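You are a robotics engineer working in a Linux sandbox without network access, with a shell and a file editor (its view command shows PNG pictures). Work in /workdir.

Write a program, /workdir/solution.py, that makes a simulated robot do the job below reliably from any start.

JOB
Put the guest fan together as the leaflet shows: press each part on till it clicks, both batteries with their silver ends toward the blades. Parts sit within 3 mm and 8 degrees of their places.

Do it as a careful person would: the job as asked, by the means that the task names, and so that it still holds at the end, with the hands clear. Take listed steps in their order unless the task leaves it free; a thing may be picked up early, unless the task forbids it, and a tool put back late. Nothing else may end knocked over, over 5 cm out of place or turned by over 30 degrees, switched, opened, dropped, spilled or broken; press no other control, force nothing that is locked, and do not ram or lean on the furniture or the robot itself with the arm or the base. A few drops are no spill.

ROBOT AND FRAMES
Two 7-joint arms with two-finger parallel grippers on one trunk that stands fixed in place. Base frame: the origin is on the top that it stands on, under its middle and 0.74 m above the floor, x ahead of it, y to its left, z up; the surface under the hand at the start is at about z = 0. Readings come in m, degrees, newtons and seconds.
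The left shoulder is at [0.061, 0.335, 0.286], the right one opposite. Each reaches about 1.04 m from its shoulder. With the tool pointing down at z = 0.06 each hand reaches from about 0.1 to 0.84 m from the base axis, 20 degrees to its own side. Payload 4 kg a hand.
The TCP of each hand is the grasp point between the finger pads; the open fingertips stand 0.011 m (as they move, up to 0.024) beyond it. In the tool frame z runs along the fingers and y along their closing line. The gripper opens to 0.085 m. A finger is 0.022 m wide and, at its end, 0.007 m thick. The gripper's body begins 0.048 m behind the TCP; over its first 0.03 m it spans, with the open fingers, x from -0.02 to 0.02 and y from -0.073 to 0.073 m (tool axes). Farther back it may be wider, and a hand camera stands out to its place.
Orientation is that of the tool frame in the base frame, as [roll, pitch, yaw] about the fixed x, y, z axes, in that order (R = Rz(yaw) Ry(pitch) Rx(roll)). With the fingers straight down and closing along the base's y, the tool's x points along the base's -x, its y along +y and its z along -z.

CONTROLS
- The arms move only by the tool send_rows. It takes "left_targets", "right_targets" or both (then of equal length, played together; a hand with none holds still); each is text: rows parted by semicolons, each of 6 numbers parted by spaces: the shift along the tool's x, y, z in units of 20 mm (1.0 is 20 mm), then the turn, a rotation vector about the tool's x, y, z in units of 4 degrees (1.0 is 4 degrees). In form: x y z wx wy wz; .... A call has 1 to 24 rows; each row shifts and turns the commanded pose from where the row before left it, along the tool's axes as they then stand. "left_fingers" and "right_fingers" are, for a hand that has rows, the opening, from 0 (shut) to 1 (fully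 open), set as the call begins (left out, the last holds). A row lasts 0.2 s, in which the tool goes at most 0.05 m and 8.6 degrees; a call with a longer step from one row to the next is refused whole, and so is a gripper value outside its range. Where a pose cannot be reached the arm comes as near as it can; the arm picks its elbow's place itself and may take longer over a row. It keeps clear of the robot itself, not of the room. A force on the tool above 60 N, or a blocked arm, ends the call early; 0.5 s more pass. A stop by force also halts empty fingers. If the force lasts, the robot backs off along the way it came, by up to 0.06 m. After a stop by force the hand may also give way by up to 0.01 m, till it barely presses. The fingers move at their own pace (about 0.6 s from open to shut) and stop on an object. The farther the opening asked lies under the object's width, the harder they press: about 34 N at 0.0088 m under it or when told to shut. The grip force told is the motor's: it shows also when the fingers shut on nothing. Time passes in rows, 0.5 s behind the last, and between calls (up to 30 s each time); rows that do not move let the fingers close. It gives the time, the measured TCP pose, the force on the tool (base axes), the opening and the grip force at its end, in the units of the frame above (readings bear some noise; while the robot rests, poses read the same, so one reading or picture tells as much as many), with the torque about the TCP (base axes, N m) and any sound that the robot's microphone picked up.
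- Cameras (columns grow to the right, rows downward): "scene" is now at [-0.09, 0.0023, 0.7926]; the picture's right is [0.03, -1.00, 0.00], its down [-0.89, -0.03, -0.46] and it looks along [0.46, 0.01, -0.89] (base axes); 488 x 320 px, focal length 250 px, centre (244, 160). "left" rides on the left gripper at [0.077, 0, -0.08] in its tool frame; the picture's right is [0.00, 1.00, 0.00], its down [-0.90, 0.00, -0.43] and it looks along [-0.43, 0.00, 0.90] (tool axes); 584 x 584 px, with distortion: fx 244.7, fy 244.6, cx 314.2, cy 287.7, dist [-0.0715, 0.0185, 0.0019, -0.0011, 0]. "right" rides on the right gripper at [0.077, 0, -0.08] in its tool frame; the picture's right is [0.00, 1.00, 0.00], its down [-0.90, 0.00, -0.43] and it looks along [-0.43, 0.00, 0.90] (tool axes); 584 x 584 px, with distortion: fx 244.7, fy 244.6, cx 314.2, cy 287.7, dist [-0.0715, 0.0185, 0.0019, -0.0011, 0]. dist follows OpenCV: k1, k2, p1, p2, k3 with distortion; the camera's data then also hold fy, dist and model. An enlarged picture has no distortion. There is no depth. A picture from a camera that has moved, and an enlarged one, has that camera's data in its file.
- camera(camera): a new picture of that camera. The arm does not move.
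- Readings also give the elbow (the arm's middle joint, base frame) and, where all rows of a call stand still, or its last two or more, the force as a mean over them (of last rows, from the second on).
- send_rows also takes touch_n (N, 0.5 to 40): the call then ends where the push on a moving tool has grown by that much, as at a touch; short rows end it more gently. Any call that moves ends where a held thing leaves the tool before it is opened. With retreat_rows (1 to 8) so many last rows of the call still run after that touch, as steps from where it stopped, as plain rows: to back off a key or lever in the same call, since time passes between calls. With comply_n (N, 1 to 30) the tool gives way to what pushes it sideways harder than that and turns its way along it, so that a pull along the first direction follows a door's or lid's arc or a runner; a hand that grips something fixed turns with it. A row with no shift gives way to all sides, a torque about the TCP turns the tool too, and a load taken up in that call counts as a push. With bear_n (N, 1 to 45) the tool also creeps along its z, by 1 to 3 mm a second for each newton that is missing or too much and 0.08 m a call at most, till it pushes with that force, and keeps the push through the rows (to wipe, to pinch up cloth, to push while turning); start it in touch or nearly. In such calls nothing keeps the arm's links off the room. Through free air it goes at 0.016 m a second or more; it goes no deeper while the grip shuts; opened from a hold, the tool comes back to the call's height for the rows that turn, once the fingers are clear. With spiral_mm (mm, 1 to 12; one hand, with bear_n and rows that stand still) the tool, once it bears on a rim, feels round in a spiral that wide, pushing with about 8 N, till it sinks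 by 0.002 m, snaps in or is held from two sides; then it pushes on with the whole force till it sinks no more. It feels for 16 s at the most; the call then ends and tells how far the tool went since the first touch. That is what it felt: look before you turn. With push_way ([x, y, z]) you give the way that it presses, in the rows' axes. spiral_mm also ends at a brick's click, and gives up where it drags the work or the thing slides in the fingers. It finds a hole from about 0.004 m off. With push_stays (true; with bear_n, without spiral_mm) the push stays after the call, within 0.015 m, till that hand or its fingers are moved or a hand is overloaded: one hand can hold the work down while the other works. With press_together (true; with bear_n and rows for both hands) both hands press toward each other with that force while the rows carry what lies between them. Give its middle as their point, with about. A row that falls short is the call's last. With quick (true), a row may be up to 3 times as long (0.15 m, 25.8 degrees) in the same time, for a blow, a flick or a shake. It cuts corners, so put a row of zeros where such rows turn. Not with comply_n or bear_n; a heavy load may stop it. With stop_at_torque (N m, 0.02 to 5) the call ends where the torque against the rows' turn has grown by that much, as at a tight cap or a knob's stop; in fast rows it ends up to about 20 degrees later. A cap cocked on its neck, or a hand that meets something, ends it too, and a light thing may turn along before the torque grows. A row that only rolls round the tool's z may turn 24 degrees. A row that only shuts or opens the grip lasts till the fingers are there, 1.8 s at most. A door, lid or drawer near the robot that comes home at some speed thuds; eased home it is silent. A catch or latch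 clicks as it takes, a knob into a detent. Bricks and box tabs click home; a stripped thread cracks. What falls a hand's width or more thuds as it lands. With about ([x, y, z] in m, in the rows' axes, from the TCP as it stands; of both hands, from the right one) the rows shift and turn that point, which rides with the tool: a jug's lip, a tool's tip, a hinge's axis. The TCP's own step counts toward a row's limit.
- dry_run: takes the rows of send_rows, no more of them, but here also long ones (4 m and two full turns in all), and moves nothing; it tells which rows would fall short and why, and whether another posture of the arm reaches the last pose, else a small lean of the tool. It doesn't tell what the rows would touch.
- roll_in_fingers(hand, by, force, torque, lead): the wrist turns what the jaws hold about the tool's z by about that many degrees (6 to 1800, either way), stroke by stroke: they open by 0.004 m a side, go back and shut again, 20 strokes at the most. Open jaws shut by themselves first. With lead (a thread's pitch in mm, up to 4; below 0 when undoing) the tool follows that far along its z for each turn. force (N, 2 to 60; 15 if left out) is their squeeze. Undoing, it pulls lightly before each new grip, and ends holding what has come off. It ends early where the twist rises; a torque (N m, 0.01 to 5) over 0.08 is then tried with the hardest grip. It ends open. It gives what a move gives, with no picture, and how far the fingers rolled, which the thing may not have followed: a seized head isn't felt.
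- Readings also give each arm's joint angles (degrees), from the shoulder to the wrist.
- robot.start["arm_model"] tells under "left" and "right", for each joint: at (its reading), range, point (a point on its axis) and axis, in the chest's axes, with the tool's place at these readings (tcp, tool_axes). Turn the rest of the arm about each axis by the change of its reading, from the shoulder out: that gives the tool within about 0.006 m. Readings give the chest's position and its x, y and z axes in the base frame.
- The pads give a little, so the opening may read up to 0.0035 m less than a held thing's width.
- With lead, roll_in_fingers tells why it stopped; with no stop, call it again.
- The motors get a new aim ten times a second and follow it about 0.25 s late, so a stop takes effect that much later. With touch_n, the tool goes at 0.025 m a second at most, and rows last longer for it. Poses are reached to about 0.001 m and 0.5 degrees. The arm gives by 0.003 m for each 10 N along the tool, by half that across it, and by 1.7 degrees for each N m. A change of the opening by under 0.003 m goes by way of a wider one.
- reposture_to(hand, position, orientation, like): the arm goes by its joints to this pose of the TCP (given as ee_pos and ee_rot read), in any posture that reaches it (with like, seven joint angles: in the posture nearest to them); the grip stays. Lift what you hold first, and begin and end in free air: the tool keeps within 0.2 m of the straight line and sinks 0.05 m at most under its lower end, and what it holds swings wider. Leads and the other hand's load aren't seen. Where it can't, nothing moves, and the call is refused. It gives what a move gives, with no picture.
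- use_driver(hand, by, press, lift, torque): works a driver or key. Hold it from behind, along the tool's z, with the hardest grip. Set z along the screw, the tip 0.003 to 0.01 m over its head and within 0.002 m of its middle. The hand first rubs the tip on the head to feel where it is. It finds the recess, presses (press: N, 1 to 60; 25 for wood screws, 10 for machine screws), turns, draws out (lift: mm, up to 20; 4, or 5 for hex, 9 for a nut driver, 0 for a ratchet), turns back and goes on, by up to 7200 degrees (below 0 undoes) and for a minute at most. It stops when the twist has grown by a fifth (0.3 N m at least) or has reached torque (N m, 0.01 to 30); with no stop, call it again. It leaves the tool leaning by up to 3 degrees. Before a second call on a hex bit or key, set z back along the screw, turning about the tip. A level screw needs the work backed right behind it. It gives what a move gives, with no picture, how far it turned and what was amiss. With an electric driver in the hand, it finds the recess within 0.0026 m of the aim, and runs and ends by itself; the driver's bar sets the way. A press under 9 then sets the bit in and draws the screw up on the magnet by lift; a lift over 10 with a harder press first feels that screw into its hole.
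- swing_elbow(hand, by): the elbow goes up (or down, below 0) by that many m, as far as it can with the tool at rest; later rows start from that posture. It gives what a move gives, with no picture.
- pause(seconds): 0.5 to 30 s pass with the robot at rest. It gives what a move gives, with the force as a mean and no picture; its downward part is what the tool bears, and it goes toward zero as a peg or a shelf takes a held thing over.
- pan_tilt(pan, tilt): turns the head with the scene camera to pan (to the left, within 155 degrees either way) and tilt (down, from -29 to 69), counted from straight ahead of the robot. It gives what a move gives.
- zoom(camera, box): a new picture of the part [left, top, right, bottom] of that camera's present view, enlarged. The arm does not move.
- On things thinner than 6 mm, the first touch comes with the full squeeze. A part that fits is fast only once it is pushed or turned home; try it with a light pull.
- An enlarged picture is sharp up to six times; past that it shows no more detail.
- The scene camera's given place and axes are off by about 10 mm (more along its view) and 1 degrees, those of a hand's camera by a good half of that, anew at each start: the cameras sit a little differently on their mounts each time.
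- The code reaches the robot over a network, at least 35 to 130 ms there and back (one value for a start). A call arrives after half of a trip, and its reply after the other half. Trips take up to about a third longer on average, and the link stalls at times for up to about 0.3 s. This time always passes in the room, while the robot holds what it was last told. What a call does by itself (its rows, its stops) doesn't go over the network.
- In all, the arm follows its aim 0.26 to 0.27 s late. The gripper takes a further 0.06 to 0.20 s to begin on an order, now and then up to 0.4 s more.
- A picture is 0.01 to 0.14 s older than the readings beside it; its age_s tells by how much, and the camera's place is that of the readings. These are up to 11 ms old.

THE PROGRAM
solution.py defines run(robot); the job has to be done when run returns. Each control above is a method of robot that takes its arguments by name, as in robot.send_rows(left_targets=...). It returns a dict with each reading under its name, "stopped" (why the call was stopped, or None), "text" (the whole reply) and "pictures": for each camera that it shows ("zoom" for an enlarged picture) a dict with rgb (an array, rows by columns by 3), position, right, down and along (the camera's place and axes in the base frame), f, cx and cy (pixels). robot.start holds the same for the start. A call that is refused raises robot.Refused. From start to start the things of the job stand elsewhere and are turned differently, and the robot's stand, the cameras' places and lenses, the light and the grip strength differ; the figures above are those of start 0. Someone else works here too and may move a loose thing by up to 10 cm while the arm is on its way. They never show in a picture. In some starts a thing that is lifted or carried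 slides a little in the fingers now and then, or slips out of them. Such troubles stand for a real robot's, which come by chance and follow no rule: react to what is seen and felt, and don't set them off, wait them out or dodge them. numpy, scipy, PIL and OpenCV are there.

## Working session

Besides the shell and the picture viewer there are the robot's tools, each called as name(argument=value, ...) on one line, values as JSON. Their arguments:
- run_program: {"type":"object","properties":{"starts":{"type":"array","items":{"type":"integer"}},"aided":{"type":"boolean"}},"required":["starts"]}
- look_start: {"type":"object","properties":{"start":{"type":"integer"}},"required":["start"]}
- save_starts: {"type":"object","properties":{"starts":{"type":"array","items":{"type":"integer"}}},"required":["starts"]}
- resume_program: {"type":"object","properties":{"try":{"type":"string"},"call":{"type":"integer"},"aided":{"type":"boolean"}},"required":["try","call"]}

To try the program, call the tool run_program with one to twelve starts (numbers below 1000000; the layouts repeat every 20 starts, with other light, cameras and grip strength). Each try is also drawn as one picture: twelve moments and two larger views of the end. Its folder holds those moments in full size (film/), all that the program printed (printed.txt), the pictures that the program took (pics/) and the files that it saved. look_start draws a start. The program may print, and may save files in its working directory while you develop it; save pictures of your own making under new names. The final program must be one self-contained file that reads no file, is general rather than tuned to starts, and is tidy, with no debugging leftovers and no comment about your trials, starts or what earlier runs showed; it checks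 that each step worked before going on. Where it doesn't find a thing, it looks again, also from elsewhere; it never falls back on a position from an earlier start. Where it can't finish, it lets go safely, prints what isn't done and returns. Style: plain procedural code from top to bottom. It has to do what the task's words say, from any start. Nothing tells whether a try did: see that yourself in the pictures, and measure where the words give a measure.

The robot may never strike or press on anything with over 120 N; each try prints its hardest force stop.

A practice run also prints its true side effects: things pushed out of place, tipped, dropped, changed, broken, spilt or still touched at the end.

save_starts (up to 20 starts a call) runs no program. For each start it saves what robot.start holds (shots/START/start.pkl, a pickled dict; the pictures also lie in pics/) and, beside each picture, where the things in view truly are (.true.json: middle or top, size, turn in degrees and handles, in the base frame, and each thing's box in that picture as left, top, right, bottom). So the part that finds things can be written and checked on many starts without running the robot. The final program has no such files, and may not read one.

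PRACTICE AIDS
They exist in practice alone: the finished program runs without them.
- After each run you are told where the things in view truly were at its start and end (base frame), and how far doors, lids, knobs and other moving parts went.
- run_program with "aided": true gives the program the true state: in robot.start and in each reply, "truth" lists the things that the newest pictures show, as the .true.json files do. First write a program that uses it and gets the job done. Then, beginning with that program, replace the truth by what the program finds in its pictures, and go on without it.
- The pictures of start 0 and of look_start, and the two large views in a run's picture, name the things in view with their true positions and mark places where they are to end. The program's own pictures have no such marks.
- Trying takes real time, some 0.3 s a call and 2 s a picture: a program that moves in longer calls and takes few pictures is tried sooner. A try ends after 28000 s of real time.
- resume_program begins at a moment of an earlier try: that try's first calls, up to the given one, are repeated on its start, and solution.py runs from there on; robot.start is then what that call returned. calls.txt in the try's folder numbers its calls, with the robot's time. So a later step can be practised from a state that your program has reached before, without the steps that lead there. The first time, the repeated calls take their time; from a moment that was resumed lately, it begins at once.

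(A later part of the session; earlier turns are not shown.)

```bash
cd /workdir; ls; wc -l src/*.py; ls runs | tail -20
```

```text
ba.py
ba2.py
ba3.py
base.py
base2.py
cal0.pkl
devutil.py
fall.py
final.py
fitbody.py
fitbody2.py
fitdim.py
gaps.py
gaps2.py
geo1.py
geo2.py
geo3.py
geo4.py
lay.py
lg.py
m.png
m2.png
mk.sh
mont.py
mos.py
pics
reach.py
runs
shots
solution.py
src
src_v1
src_v2
start0
tbody.py
tfall.py
theld.py
tpart.py
tsv.py
tsv2.py
tsv3.py
tsv4.py
tv.py
    78 src/aid.py
    26 src/dev.py
    47 src/dev2.py
   359 src/p1.py
    70 src/p2.py
   307 src/p3.py
   239 src/p3a.py
    66 src/p3b.py
   121 src/p3c.py
   113 src/p3d.py
   146 src/p3e.py
   495 src/p4.py
   104 src/x1.py
    32 src/x10.py
     7 src/x11.py
   101 src/x2.py
    87 src/x3.py
    19 src/x4.py
    19 src/x5.py
    11 src/x6.py
    14 src/x7.py
    17 src/x8.py
    77 src/x9.py
  2555 total
033_start152
034_start132
035_start132
036_start132
037_start117
037_start121
037_start122
037_start123
037_start124
037_start125
037_start83
037_start90
038_start117
038_start121
038_start122
038_start124
038_start125
038_start126
038_start127
038_start90
```

```bash
cd /workdir; cat mk.sh; cat final.py; cat /tmp/edit4.py; awk '{ if ($1+0 >= 480) print }' runs/038_start124/diary.txt | cut -c1-260 | head -120
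```

```text
#!/bin/bash
cd /workdir
cat src/p1.py src/p2.py src/p3.py src/p3a.py src/p3c.py src/p3e.py src/p3b.py src/p3d.py src/p4.py src/dev.py src/dev2.py > solution.py
(cd /tmp && PYTHONPATH=/workdir:$PYTHONPATH PYTHONDONTWRITEBYTECODE=1 python -c "import solution")
import re,subprocess,sys,os
s="".join(open('/workdir/src/%s.py'%n).read() for n in "p1 p2 p3 p3a p3c p3e p3b p3d p4".split())
s=re.sub(r'(?m)^ *(if .*: )?(note|log|log_fit|log_found|log_held|log_survey|trace)\(.*\)\n','',s)
s=re.sub(r',\n +name=\(kind, yaw, lean, shift, width\)\)',')',s)
s=re.sub(r',\n +name=\(kind, "tipped".*\)\)\n',')\n',s)
assert not re.search(r'[^.\w](note|log_\w+|trace|diary)\(|[^.]\blog\(|"name"|name=',s), re.search(r'[^.\w](note|log_\w+|trace|diary)\(|[^.]\blog\(|"name"|name=',s)
open('/workdir/solution.py','w').write(s)
subprocess.run([sys.executable,'-c','import solution'],cwd='/tmp',env=dict(os.environ,PYTHONPATH='/workdir:'+os.environ.get('PYTHONPATH',''),PYTHONDONTWRITEBYTECODE='1'),check=True)
print(len(s.splitlines()),'lines')
def sub(path, old, new):
    s=open(path).read()
    assert s.count(old)>=1, (path, old[:60])
    open(path,'w').write(s.replace(old,new,1))
def between(path, a, b, new):
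    s=open(path).read()
    i=s.index(a); j=s.index(b,i) if b else len(s)
    open(path,'w').write(s[:i]+new+s[j:])
505 6 pressed False right 8.1:1,0,-0 8.1:1,-0,2 8.1:0,1,5 8.1:1,-0,6 8.0:2,-0,9 8.0:1,-0,11 8.0:2,-2,14 7.9:3,-1,14 8.0:2,-1,15 7.8:1,-2,18 7.5:2,-2,19 7.1:3,0,22 7.1:3,-0,21 6.4:3,0,23 5.7:4,-0,24 5.2:3,1,25 5.1:3,-0,25 4.3:2,-0,27 2.2:3,-0,23 1.5:2,1,25 0.8:
510 6 fit body [0.76] [457.6  59.4  -0. ] yaw-104.4 tilt0.0 T[-0.6 -1.3  0. ] yaw0 tilt0
510 6 Trying again: the cover is no longer held
523 6 found body [(0.78, [454, 36]), (0.77, [454, 36]), (0.45, [429, -104]), (0.33, [478, 33])]
523 6 found cover []
523 6 found switch cap [(0.79, [330, -236])]
535 6 fit body [0.74] [457.9  60.3  -0. ] yaw-104.2 tilt0.0 T[ 0.3 -1.3  0. ] yaw0 tilt0
535 6 survey [458.  60.  -0.] [('tray', [347, -316, 0]), ('tray', [367, 271, 0]), ('switch cap', [337, -214, 5])]
546 6 fit fallen cover [0.89] [462.7 -99.   17.8] yaw71.4 tilt179.6 
546 6 plan cover inf None None None stopover
546 6 Trying again: there is no way to grip the cover
566 6 found body [(0.78, [454, 36]), (0.78, [454, 36]), (0.43, [437, -104]), (0.34, [478, 33])]
566 6 found cover []
566 6 found switch cap [(0.78, [330, -236])]
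578 6 fit body [0.75] [457.6  60.2  -0. ] yaw-104.3 tilt0.0 T[ 0.1 -1.1  0. ] yaw0 tilt0
578 6 survey [458.  60.  -0.] [('tray', [366, 270, 0]), ('tray', [347, -316, 0]), ('switch cap', [337, -214, 5])]
589 6 fit fallen cover [0.92] [462.6 -98.9  17.6] yaw71.4 tilt179.6 
589 6 plan cover inf None None None stopover
589 6 Trying again: there is no way to grip the cover
608 6 found body [(0.78, [454, 36]), (0.78, [454, 36]), (0.46, [429, -104]), (0.33, [478, 33])]
608 6 found cover []
608 6 found switch cap [(0.78, [330, -236])]
621 6 fit body [0.74] [457.7  60.5  -0. ] yaw-104.2 tilt0.0 T[ 0.4 -1.1  0. ] yaw0 tilt0
621 6 survey [458.  60.  -0.] [('tray', [367, 272, 0]), ('tray', [347, -316, 0]), ('switch cap', [337, -214, 5])]
631 6 fit fallen cover [0.91] [462.5 -99.1  17.6] yaw71.4 tilt179.6 
631 6 plan cover inf None None None stopover
631 6 Trying again: there is no way to grip the cover
650 6 found body [(0.78, [454, 36]), (0.77, [454, 36]), (0.45, [429, -104]), (0.34, [478, 33])]
650 6 found cover []
650 6 found switch cap [(0.79, [330, -236])]
663 6 fit body [0.76] [457.6  60.2  -0. ] yaw-104.3 tilt0.0 T[ 0.2 -1.1  0. ] yaw0 tilt0
663 6 survey [458.  60.  -0.] [('tray', [367, 271, 0]), ('tray', [347, -316, 0]), ('switch cap', [337, -214, 5])]
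674 6 fit fallen cover [0.64] [440.5 -68.4  13.2] yaw75.6 tilt87.1 
674 6 plan cover 29.4 left ('tipped', array([ 0.26,  0.97, -0.  ]), 0, -0.004) 0 stopover
702 6 fit cover [0.22] [440.5 -68.1  13.2] yaw75.6 tilt87.1 T[ 22.5 -30.9 -13.2] yaw176 tilt180
702 6 Trying again: the cover is no longer where it was
716 6 found body [(0.78, [454, 36]), (0.78, [454, 36]), (0.44, [437, -104]), (0.33, [471, -62])]
716 6 found cover []
716 6 found switch cap [(0.79, [330, -236])]
729 6 fit body [0.75] [457.6  60.1  -0. ] yaw-104.3 tilt0.0 T[ 0.1 -1.1  0. ] yaw0 tilt0
729 6 survey [458.  60.  -0.] [('tray', [347, -316, 0]), ('tray', [367, 271, 0]), ('switch cap', [337, -214, 5])]
739 6 fit fallen cover [0.92] [462.6 -98.8  17.3] yaw71.4 tilt179.7 
739 6 plan cover inf None None None stopover
739 6 Trying again: there is no way to grip the cover
758 6 found body [(0.79, [454, 36]), (0.79, [454, 36]), (0.45, [429, -104]), (0.34, [478, 33])]
758 6 found cover []
758 6 found switch cap [(0.79, [330, -236])]
771 6 fit body [0.75] [457.8  60.2  -0. ] yaw-104.3 tilt0.0 T[ 0.2 -1.3  0. ] yaw0 tilt0
771 6 survey [458.  60.  -0.] [('tray', [368, 272, 0]), ('tray', [347, -316, 0]), ('switch cap', [337, -214, 5])]
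782 6 fit fallen cover [0.88] [462.7 -98.8  17.5] yaw-108.6 tilt179.4 
782 6 plan cover inf None None None stopover
782 6 Trying again: there is no way to grip the cover
801 6 found body [(0.78, [454, 36]), (0.78, [454, 36]), (0.46, [429, -104]), (0.33, [477, 33])]
801 6 found cover []
801 6 found switch cap [(0.79, [330, -236])]
814 6 fit body [0.76] [457.8  60.5  -0. ] yaw-104.3 tilt0.0 T[ 0.4 -1.2  0. ] yaw0 tilt0
814 6 survey [458.  60.  -0.] [('tray', [367, 271, 0]), ('tray', [347, -316, 0]), ('switch cap', [337, -214, 5])]
825 6 fit fallen cover [0.92] [462.5 -98.8  17.4] yaw-108.6 tilt179.7 
825 6 plan cover inf None None None stopover
825 6 Trying again: there is no way to grip the cover
844 6 found body [(0.78, [454, 36]), (0.77, [454, 36]), (0.45, [429, -104]), (0.33, [478, 33])]
844 6 found cover []
844 6 found switch cap [(0.79, [330, -236])]
857 6 fit body [0.76] [457.8  60.1  -0. ] yaw-104.3 tilt0.0 T[ 0.  -1.3  0. ] yaw0 tilt0
857 6 survey [458.  60.  -0.] [('tray', [366, 269, 0]), ('tray', [347, -316, 0]), ('switch cap', [337, -214, 5])]
868 6 fit fallen cover [0.75] [462.6 -99.2  16.1] yaw71.4 tilt173.1 
868 6 plan cover inf None None None stopover
868 6 Trying again: there is no way to grip the cover
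887 6 found body [(0.78, [454, 36]), (0.78, [454, 36]), (0.46, [429, -104]), (0.34, [478, 33])]
887 6 found cover []
887 6 found switch cap [(0.79, [330, -236])]
900 6 fit body [0.75] [457.7  60.2  -0. ] yaw-104.3 tilt0.0 T[ 0.1 -1.2  0. ] yaw0 tilt0
900 6 survey [458.  60.  -0.] [('tray', [347, -316, 0]), ('tray', [367, 272, 0]), ('switch cap', [337, -214, 5])]
910 6 fit fallen cover [0.74] [462.7 -98.9  15.7] yaw71.4 tilt172.1 
910 6 plan cover inf None None None stopover
910 6 Trying again: there is no way to grip the cover
930 6 found body [(0.78, [454, 36]), (0.78, [454, 36]), (0.45, [429, -104]), (0.33, [478, 33])]
930 6 found cover []
930 6 found switch cap [(0.79, [330, -236])]
943 6 fit body [0.74] [457.8  60.2  -0. ] yaw-104.3 tilt0.0 T[ 0.2 -1.2  0. ] yaw0 tilt0
943 6 survey [458.  60.  -0.] [('tray', [366, 270, 0]), ('tray', [347, -316, 0]), ('switch cap', [337, -214, 5])]
953 6 fit fallen cover [0.92] [462.6 -99.   17.2] yaw-108.6 tilt179.7 
953 6 plan cover inf None None None stopover
953 6 Trying again: there is no way to grip the cover
972 6 found body [(0.78, [454, 36]), (0.78, [454, 36]), (0.46, [429, -104]), (0.33, [478, 33])]
972 6 found cover []
972 6 found switch cap [(0.79, [330, -236])]
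985 6 fit body [0.75] [457.8  60.4   0. ] yaw-104.3 tilt0.0 T[ 0.3 -1.2 -0. ] yaw0 tilt0
985 6 survey [458.  60.   0.] [('tray', [347, -316, 0]), ('tray', [367, 271, 0]), ('switch cap', [337, -214, 5])]
995 6 fit fallen cover [0.91] [462.5 -99.   17.2] yaw-108.6 tilt179.8 
995 6 plan cover inf None None None stopover
995 6 Trying again: there is no way to grip the cover
1013 6 Not fitted: cover, switch cap
```

```bash
cd /workdir; cat src/p1.py
```

```text
"""Put the guest fan together: motor, rotor, rotor cap, guard, two batteries, cover, switch cap.

Lengths are in metres, angles in degrees. A pose is a pair (position, rotation matrix).
A part's pose is that of the middle of its foot. The fan body's pose is that of the middle of
its head, with x along the handle.
"""
import cv2
import numpy as np
from scipy.optimize import least_squares
from scipy.spatial import ConvexHull
from scipy.spatial.transform import Rotation

UP = np.array([0.0, 0.0, 1.0])
HANDS = ("left", "right")
SIDE = {"left": 1, "right": -1}
SHOULDER = {"left": np.array([0.061, 0.335, 0.286]), "right": np.array([0.061, -0.335, 0.286])}
UPPER_ARM, FOREARM, HAND_LENGTH = 0.421, 0.314, 0.31
FULL_OPENING, FINGER_HALF_WIDTH = 0.085, 0.011
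# Balls (x, y, z, radius) in the tool frame that hold the gripper, its cameras and the wrist.
HAND_BALLS = np.array([[0, 0.012, 0.012, 0.013], [0, -0.012, 0.012, 0.013], [0, 0.04, -0.04, 0.025],
                       [0, -0.04, -0.04, 0.025], [0.083, 0, -0.093, 0.03], [0.055, 0.03, -0.16, 0.025],
                       [0.055, -0.03, -0.16, 0.025], [0, 0, -0.1, 0.045], [0, 0, -0.2, 0.047], [0, 0, -0.3, 0.06]])
# The robot's own upright posts (x, y, radius, top): the arms' feet and the head's pole.
POSTS = [(0.061, 0.335, 0.055, 0.34), (0.061, -0.335, 0.055, 0.34), (0.03, 0.0, 0.05, 0.03), (-0.02, 0.0, 0.04, 0.9)]
LEAFLET_HALF_WIDTH, LEAFLET_TOP, LEAFLET_LEAN = 0.21, 0.265, 27.0
TRAY_HALF, TRAY_FLOOR, TRAY_RIM = np.array([0.14, 0.12]), 0.005, 0.012
CARRY_HEIGHT = 0.064

# width: across the grip; tip: height of the fingertips above the foot; least: the lowest that a corner of a
# leaning finger may come; entry: height of the foot when it first meets the fan; spins: turns that leave it alike;
# plan: seen from above, it lies within the second figure of a line that reaches the first figure along x.
ANY_TURN = tuple(range(0, 360, 15))
PARTS = {
    "motor": dict(width=0.024, tip=0.0095, least=0.009, height=0.030, entry=0.012, spins=ANY_TURN, plan=(0, 0.012)),
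    "rotor": dict(width=0.0238, tip=0.0085, least=0.008, height=0.022, entry=0.035, spins=ANY_TURN, plan=(0, 0.044)),
    "rotor cap": dict(width=0.021, tip=0.0025, least=0.0018, height=0.011, entry=0.043, spins=ANY_TURN, plan=(0, 0.0105)),
    "guard": dict(width=0.035, tip=0.020, least=0.019, height=0.033, entry=0.027, spins=ANY_TURN, plan=(0, 0.056)),
    "battery": dict(width=0.014, tip=0.003, least=0.0018, height=0.014, entry=0.024, spins=(0,), plan=(0.019, 0.008)),
    "cover": dict(width=0.029, tip=0.006, least=0.003, height=0.018, entry=0.027, spins=(0, 180), plan=(0.048, 0.017)),
    "switch cap": dict(width=0.014, tip=0.0056, least=0.002, height=0.012, entry=0.020, spins=ANY_TURN, plan=(0, 0.007)),
}
COLOURS = {"rotor": "teal", "battery": "blue", "switch cap": "orange"}
# The leaflet's steps: the part, and where its foot belongs along the handle and in height.
STEPS = [("motor", 0.0, 0.0045), ("rotor", 0.0, 0.021), ("rotor cap", 0.0, 0.038), ("guard", 0.0, 0.021),
         ("battery", 0.10605, 0.012), ("battery", 0.16305, 0.012), ("cover", 0.135, 0.012), ("switch cap", 0.064, 0.012)]
CROSSES = np.array([[0.08875, 0.00165, 0.0123], [0.14575, 0.00165, 0.0123]])

state = {}


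class Trouble(Exception):
    """A step did not go as planned and has to be begun again."""


# ---------------------------------------------------------------- geometry

def unit(v):
    return v / max(np.linalg.norm(v), 1e-12)


def wrap(angle):
    return (angle + 180.0) % 360.0 - 180.0


def turn(axis, angle):
    """The rotation about the axis "x", "y" or "z"."""
    i = "xyz".index(axis)
    j, k = (i + 1) % 3, (i + 2) % 3
    R = np.eye(3)
    R[j, j] = R[k, k] = np.cos(np.radians(angle))
    R[k, j] = np.sin(np.radians(angle))
    R[j, k] = -R[k, j]
    return R


def heading(v):
    return float(np.degrees(np.arctan2(v[1], v[0])))


def towards(angle):
    return np.array([np.cos(np.radians(angle)), np.sin(np.radians(angle)), 0.0])


def placed(pose, points):
    """Points given in the frame of this pose, in the frame that the pose is given in."""
    return pose[0] + np.asarray(points, float) @ pose[1].T


def chain(outer, inner):
    return placed(outer, inner[0]), outer[1] @ inner[1]


def inverse(pose):
    return -pose[1].T @ pose[0], pose[1].T


def raised(pose, by):
    return pose[0] + by * UP, pose[1]


def drawn_back(tool, by):
    """The tool's pose moved upwards along the faces of its pads."""
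    closing = tool[1][:, 1]
    return tool[0] + by * unit(UP - closing[2] * closing), tool[1]


def apart(one, other):
    """The distance over the table between two poses."""
    return float(np.linalg.norm((one[0] - other[0])[:2]))


def between(start, goal, count):
    """Poses along the straight line from start to goal, turned like the goal."""
    return [(start[0] + share * (goal[0] - start[0]), goal[1]) for share in np.linspace(0, 1, count + 1)]


def tilt_of(pose):
    return float(np.degrees(np.arccos(np.clip(pose[1][2, 2], -1, 1))))


def spun(pose, angle):
    return pose[0], pose[1] @ turn("z", angle)


def seat_of(step):
    _, along, height = STEPS[step]
    return chain(state["body"], (np.array([along, 0.0, height]), np.eye(3)))


def tool_axes(yaw, lean=0.0):
    """Fingers down, the camera looking towards yaw, the wrist leaning that way by lean."""
    return turn("z", yaw) @ np.diag([-1.0, 1.0, -1.0]) @ turn("y", lean)


def tool_yaw(R):
    return heading(R[:, 1]) - 90.0


def fingertip(width):
    """How far the fingertips stand beyond the TCP at this opening."""
    return float(np.interp(width, [0, 0.015, 0.026, 0.038, 0.051, 0.065, 0.085],
                           [0.0238, 0.0242, 0.0238, 0.0229, 0.0208, 0.0176, 0.011]))


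def wrist_from_shoulder(hand, pose):
    return pose[0] - HAND_LENGTH * pose[1][:, 2] - SHOULDER[hand]


def wrist_twist(hand, pose):
    """About the last joint's angle: 0 with the camera on the side away from the shoulder."""
    return wrap(tool_yaw(pose[1]) + 180.0 - heading(wrist_from_shoulder(hand, pose)))


def upright_posture(hand, pose):
    """Rough joint angles for this pose with the elbow on top."""
    w = wrist_from_shoulder(hand, pose)
    span = min(np.linalg.norm(w), UPPER_ARM + FOREARM - 0.001)
    bend = np.arccos(max(-1.0, (span ** 2 - UPPER_ARM ** 2 - FOREARM ** 2) / (2 * UPPER_ARM * FOREARM)))
    lift = np.arccos(w[2] / np.linalg.norm(w)) - np.arctan2(FOREARM * np.sin(bend), UPPER_ARM + FOREARM * np.cos(bend))
    wrist = (turn("z", heading(w)) @ turn("y", np.degrees(lift + bend))).T @ pose[1]
    rolls = [-heading(w), heading(wrist[:, 2]), heading(wrist[2] * [1, -1, 0])]
    first, fifth, last = (SIDE[hand] * wrap(roll) for roll in rolls)
    return [first, float(np.degrees(lift)), 0.0, float(np.degrees(bend)), fifth, float(np.degrees(np.arccos(wrist[2, 2]))), last]


def leaflet_gap(pose):
    """How far the hand is from the leaflet, whose pose is that of its lower edge, with x into it."""
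    if state["leaflet"] is None:
        return 1.0
    x, y, z = placed(chain(inverse(state["leaflet"]), pose), HAND_BALLS[:, :3]).T
    before = z * np.sin(np.radians(LEAFLET_LEAN)) - x * np.cos(np.radians(LEAFLET_LEAN))
    return float((np.maximum(before, np.maximum(abs(y) - LEAFLET_HALF_WIDTH, z - LEAFLET_TOP)) - HAND_BALLS[:, 3]).min())


def post_gap(pose):
    x, y, z = placed(pose, HAND_BALLS[:, :3]).T
    return float(min((np.maximum(np.hypot(x - px, y - py) - radius, z - top) - HAND_BALLS[:, 3]).min()
                     for px, py, radius, top in POSTS))


def strain(hand, pose):
    """How awkward this pose is for the hand: 0 for an easy one, over 10 for one that it cannot take."""
    span = np.linalg.norm(wrist_from_shoulder(hand, pose))
    twist, (*_, forearm_roll, _, wrist_roll) = abs(wrist_twist(hand, pose)), upright_posture(hand, pose)
    excesses = [(0.31 - span) / 0.011, (span - 0.67) / 0.015, (twist - 70) / 60, (twist - 125) / 12,
                (abs(forearm_roll) - 25) / 30, (abs(wrist_roll) - 135) / 12,
                (0.035 - leaflet_gap(pose)) / 0.009, (0.045 - post_gap(pose)) / 0.008]
    return sum(max(0.0, excess) ** 2 for excess in excesses)


# ---------------------------------------------------------------- moving

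def call(control, **arguments):
    reply = getattr(state["robot"], control)(**arguments)
    if "left_ee_pos" in reply:
        state["reading"] = reply
    state["heard"] += [line for line in reply["text"].splitlines() if line.startswith("heard")]
    return reply


def reading(hand, name):
    return state["reading"][hand + "_" + name]


def measured(hand, reply=None):
    reply = reply or state["reading"]
    return np.array(reply[hand + "_ee_pos"], float), Rotation.from_euler("xyz", reply[hand + "_ee_rot"], degrees=True).as_matrix()


def clicked():
    return any("snap" in sound or "click" in sound for sound in state["heard"])


def rows_through(start, poses, step):
    """The rows that lead from start through poses, and the pose that each row ends at."""
    rows, ends = [], []
    p, R = start
    for goal, axes in poses:
        twist = Rotation.from_matrix(R.T @ axes).as_rotvec()
        count = int(max(1, np.ceil(np.linalg.norm(goal - p) / step), np.ceil(np.degrees(np.linalg.norm(twist)) / 8.4)))
        shift, part_turn = (goal - p) / count, Rotation.from_rotvec(twist / count).as_matrix()
        for _ in range(count):
            rows.append(np.r_[R.T @ shift / 0.02, np.degrees(twist) / count / 4])
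            p, R = p + shift, R @ part_turn
            ends.append((p, R))
    return rows, ends


def follow(hand, poses, step=0.04, opening=None, rest=0, again=True, **options):
    """Send the hand through poses. Returns whether a touch ended it; any other stop is trouble."""
    rows, ends = rows_through(state["aim"][hand], poses, step)
    rows, ends = rows + [np.zeros(6)] * rest, ends + ends[-1:] * rest
    if opening is not None:
        options[hand + "_fingers"] = float(np.clip(opening / FULL_OPENING, 0, 1))
    state["parked"][hand], fell_short = False, False
    for first in range(0, len(rows), 24):
        before = state["aim"][hand][0]
        text = "; ".join(" ".join("%.4f" % v for v in row) for row in rows[first:first + 24])
        reply = call("send_rows", **{hand + "_targets": text}, **options)
        p, R = state["aim"][hand] = ends[first:first + 24][-1]
        fell_short |= "out of reach" in reply["text"]
        if reply["stopped"] and "as was asked" in reply["stopped"]:
            way = unit(p - before)
            state["aim"][hand] = measured(hand) if fell_short else (before + way * ((measured(hand)[0] - before) @ way), R)
            return True
        if reply["stopped"]:
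            state["aim"][hand] = measured(hand)
            raise Trouble(reply["stopped"])
    if fell_short:
        state["aim"][hand] = measured(hand)
    return fell_short and again and follow(hand, poses[-1:], step, rest=rest, again=False, **options)


def move(hand, poses, **options):
    """Move through free air; the aim is kept in step with where the hand really goes."""
    if follow(hand, poses, **options):
        raise Trouble("the %s hand touched something on its way" % hand)
    (p, R), (at, axes) = state["aim"][hand], measured(hand)
    off = Rotation.from_matrix(R.T @ axes).as_rotvec()
    state["aim"][hand] = (p + 0.3 * (at - p), R @ Rotation.from_rotvec(0.3 * off).as_matrix())


def set_fingers(hand, opening):
    follow(hand, [state["aim"][hand]], opening=opening, rest=4)


def settle(hand, pose, within=0.0004, tries=6):
    """Nudge the hand till its fingertips really stand where this pose has them. Returns how far off they are."""
    tips = [0, 0, 0.024]
    for attempt in range(tries + 1):
        off = placed(pose, tips) - placed(measured(hand), tips)
        if np.linalg.norm(off * [1, 1, 0.6]) < within or attempt == tries:
            break
        if np.linalg.norm(off) > 0.006 or abs(reading(hand, "wrist_force")[2]) > 6:
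            raise Trouble("the %s hand does not get to its place" % hand)
        follow(hand, [(state["aim"][hand][0] + 0.55 * off, state["aim"][hand][1])])
    return float(np.linalg.norm(off[:2]))


def route(hand, start, goal, bow=0.0):
    """Poses from start to goal, bowed to the left, that do not wind the wrist up and keep off the shoulder and the leaflet."""
    wrists = [wrist_from_shoulder(hand, pose) for pose in (start, goal)]
    swing = wrist_twist(hand, goal) - wrist_twist(hand, start) + wrap(heading(wrists[1]) - heading(wrists[0]))
    rest = Rotation.from_matrix(start[1].T @ turn("z", -swing) @ goal[1]).as_rotvec()
    least_span = min([0.32] + [np.hypot(*wrist[:2]) for wrist in wrists])
    least_gap = min(0.03, leaflet_gap(start), leaflet_gap(goal))
    way = goal[0] - start[0]
    count = int(max(np.hypot(np.linalg.norm(way), 3 * bow) / 0.024, np.hypot(swing, np.degrees(np.linalg.norm(rest))) / 8)) + 1
    poses = []
    for share in np.arange(1, count) / count:
        p = start[0] + share * way + bow * np.sin(np.pi * share) * unit(np.cross(UP, way))
        R = turn("z", share * swing) @ start[1] @ Rotation.from_rotvec(share * rest).as_matrix()
        outwards = wrist_from_shoulder(hand, (p, R)) * [1, 1, 0]
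        p = p + unit(outwards) * max(0.0, least_span - np.linalg.norm(outwards))
        while leaflet_gap((p, R)) < least_gap:
            p = p - 0.004 * state["leaflet"][1][:, 0]
        poses.append((p, R))
    return poses + [goal]


def fly(hand, poses, rest=0, **options):
    """Move through poses leg by leg, and between the legs bring the elbow back on top if it has swung to a side."""
    leg = []
    for number, pose in enumerate(poses, 1):
        leg.append(pose)
        turned = state["aim"][hand][1].T @ pose[1]
        if number < len(poses) and turned[2, 2] > 0.96 and turned[0, 0] > 0.4:
            continue
        move(hand, leg, rest=rest * (number == len(poses)), **options)
        leg, elbow = [], np.array(reading(hand, "elbow"))
        aside = SIDE[hand] * (elbow - SHOULDER[hand]) @ towards(heading(wrist_from_shoulder(hand, pose)) + 90)
        if abs(aside) > 0.16 or aside > 0.05 and SIDE[hand] * elbow[1] > 0.42:
            note("swing", hand, elbow, round(aside, 2))
            call("swing_elbow", hand=hand, by=0.3)
            move(hand, [pose], rest=rest * (number == len(poses)))


def park_pose(hand):
    out = 10.0 * SIDE[hand]
    R = tool_axes(out + 180, 30)
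    return SHOULDER[hand] + 0.28 * towards(out) + 0.49 * UP + HAND_LENGTH * R[:, 2], R


def aloft(hand, pose, height):
    """An easy pose at this height, more or less over the given one."""
    outwards = (pose[0] - SHOULDER[hand]) * [1, 1, 0]
    p = SHOULDER[hand] + unit(outwards) * np.clip(np.linalg.norm(outwards), 0.33, 0.56)
    return np.array([min(p[0], 0.42), p[1], height]), tool_axes(heading(outwards) + 180, 10)


def lift_to(hand, height):
    pose = state["aim"][hand]
    if pose[0][2] < height:
        move(hand, [raised(pose, height - pose[0][2])], step=0.02)


def park(hand):
    """Take the hand out of the way of the other one and of the scene camera."""
    if state["parked"][hand]:
        return
    lift_to(hand, 0.11)
    pose = state["aim"][hand]
    if pose[0][2] < 0.3:
        fly(hand, route(hand, pose, aloft(hand, pose, 0.2)))
    lift_to(hand, 0.38)
    goal = park_pose(hand)
    call("reposture_to", hand=hand, position=goal[0].tolist(), like=upright_posture(hand, goal),
         orientation=Rotation.from_matrix(goal[1]).as_euler("xyz", degrees=True).tolist())
    state["aim"][hand], state["parked"][hand] = measured(hand), True


def travel(hand, goal, **options):
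    """Bring the hand to a pose above the things on the table, with the other hand out of the way."""
    park(HANDS[1 - HANDS.index(hand)])
    start, poses = state["aim"][hand], []
    if state["parked"][hand]:
        poses = route(hand, start, aloft(hand, goal, 0.3))
        start = poses[-1]
    fly(hand, poses + (clear_route if state["held"] else route)(hand, start, goal), **options)
```

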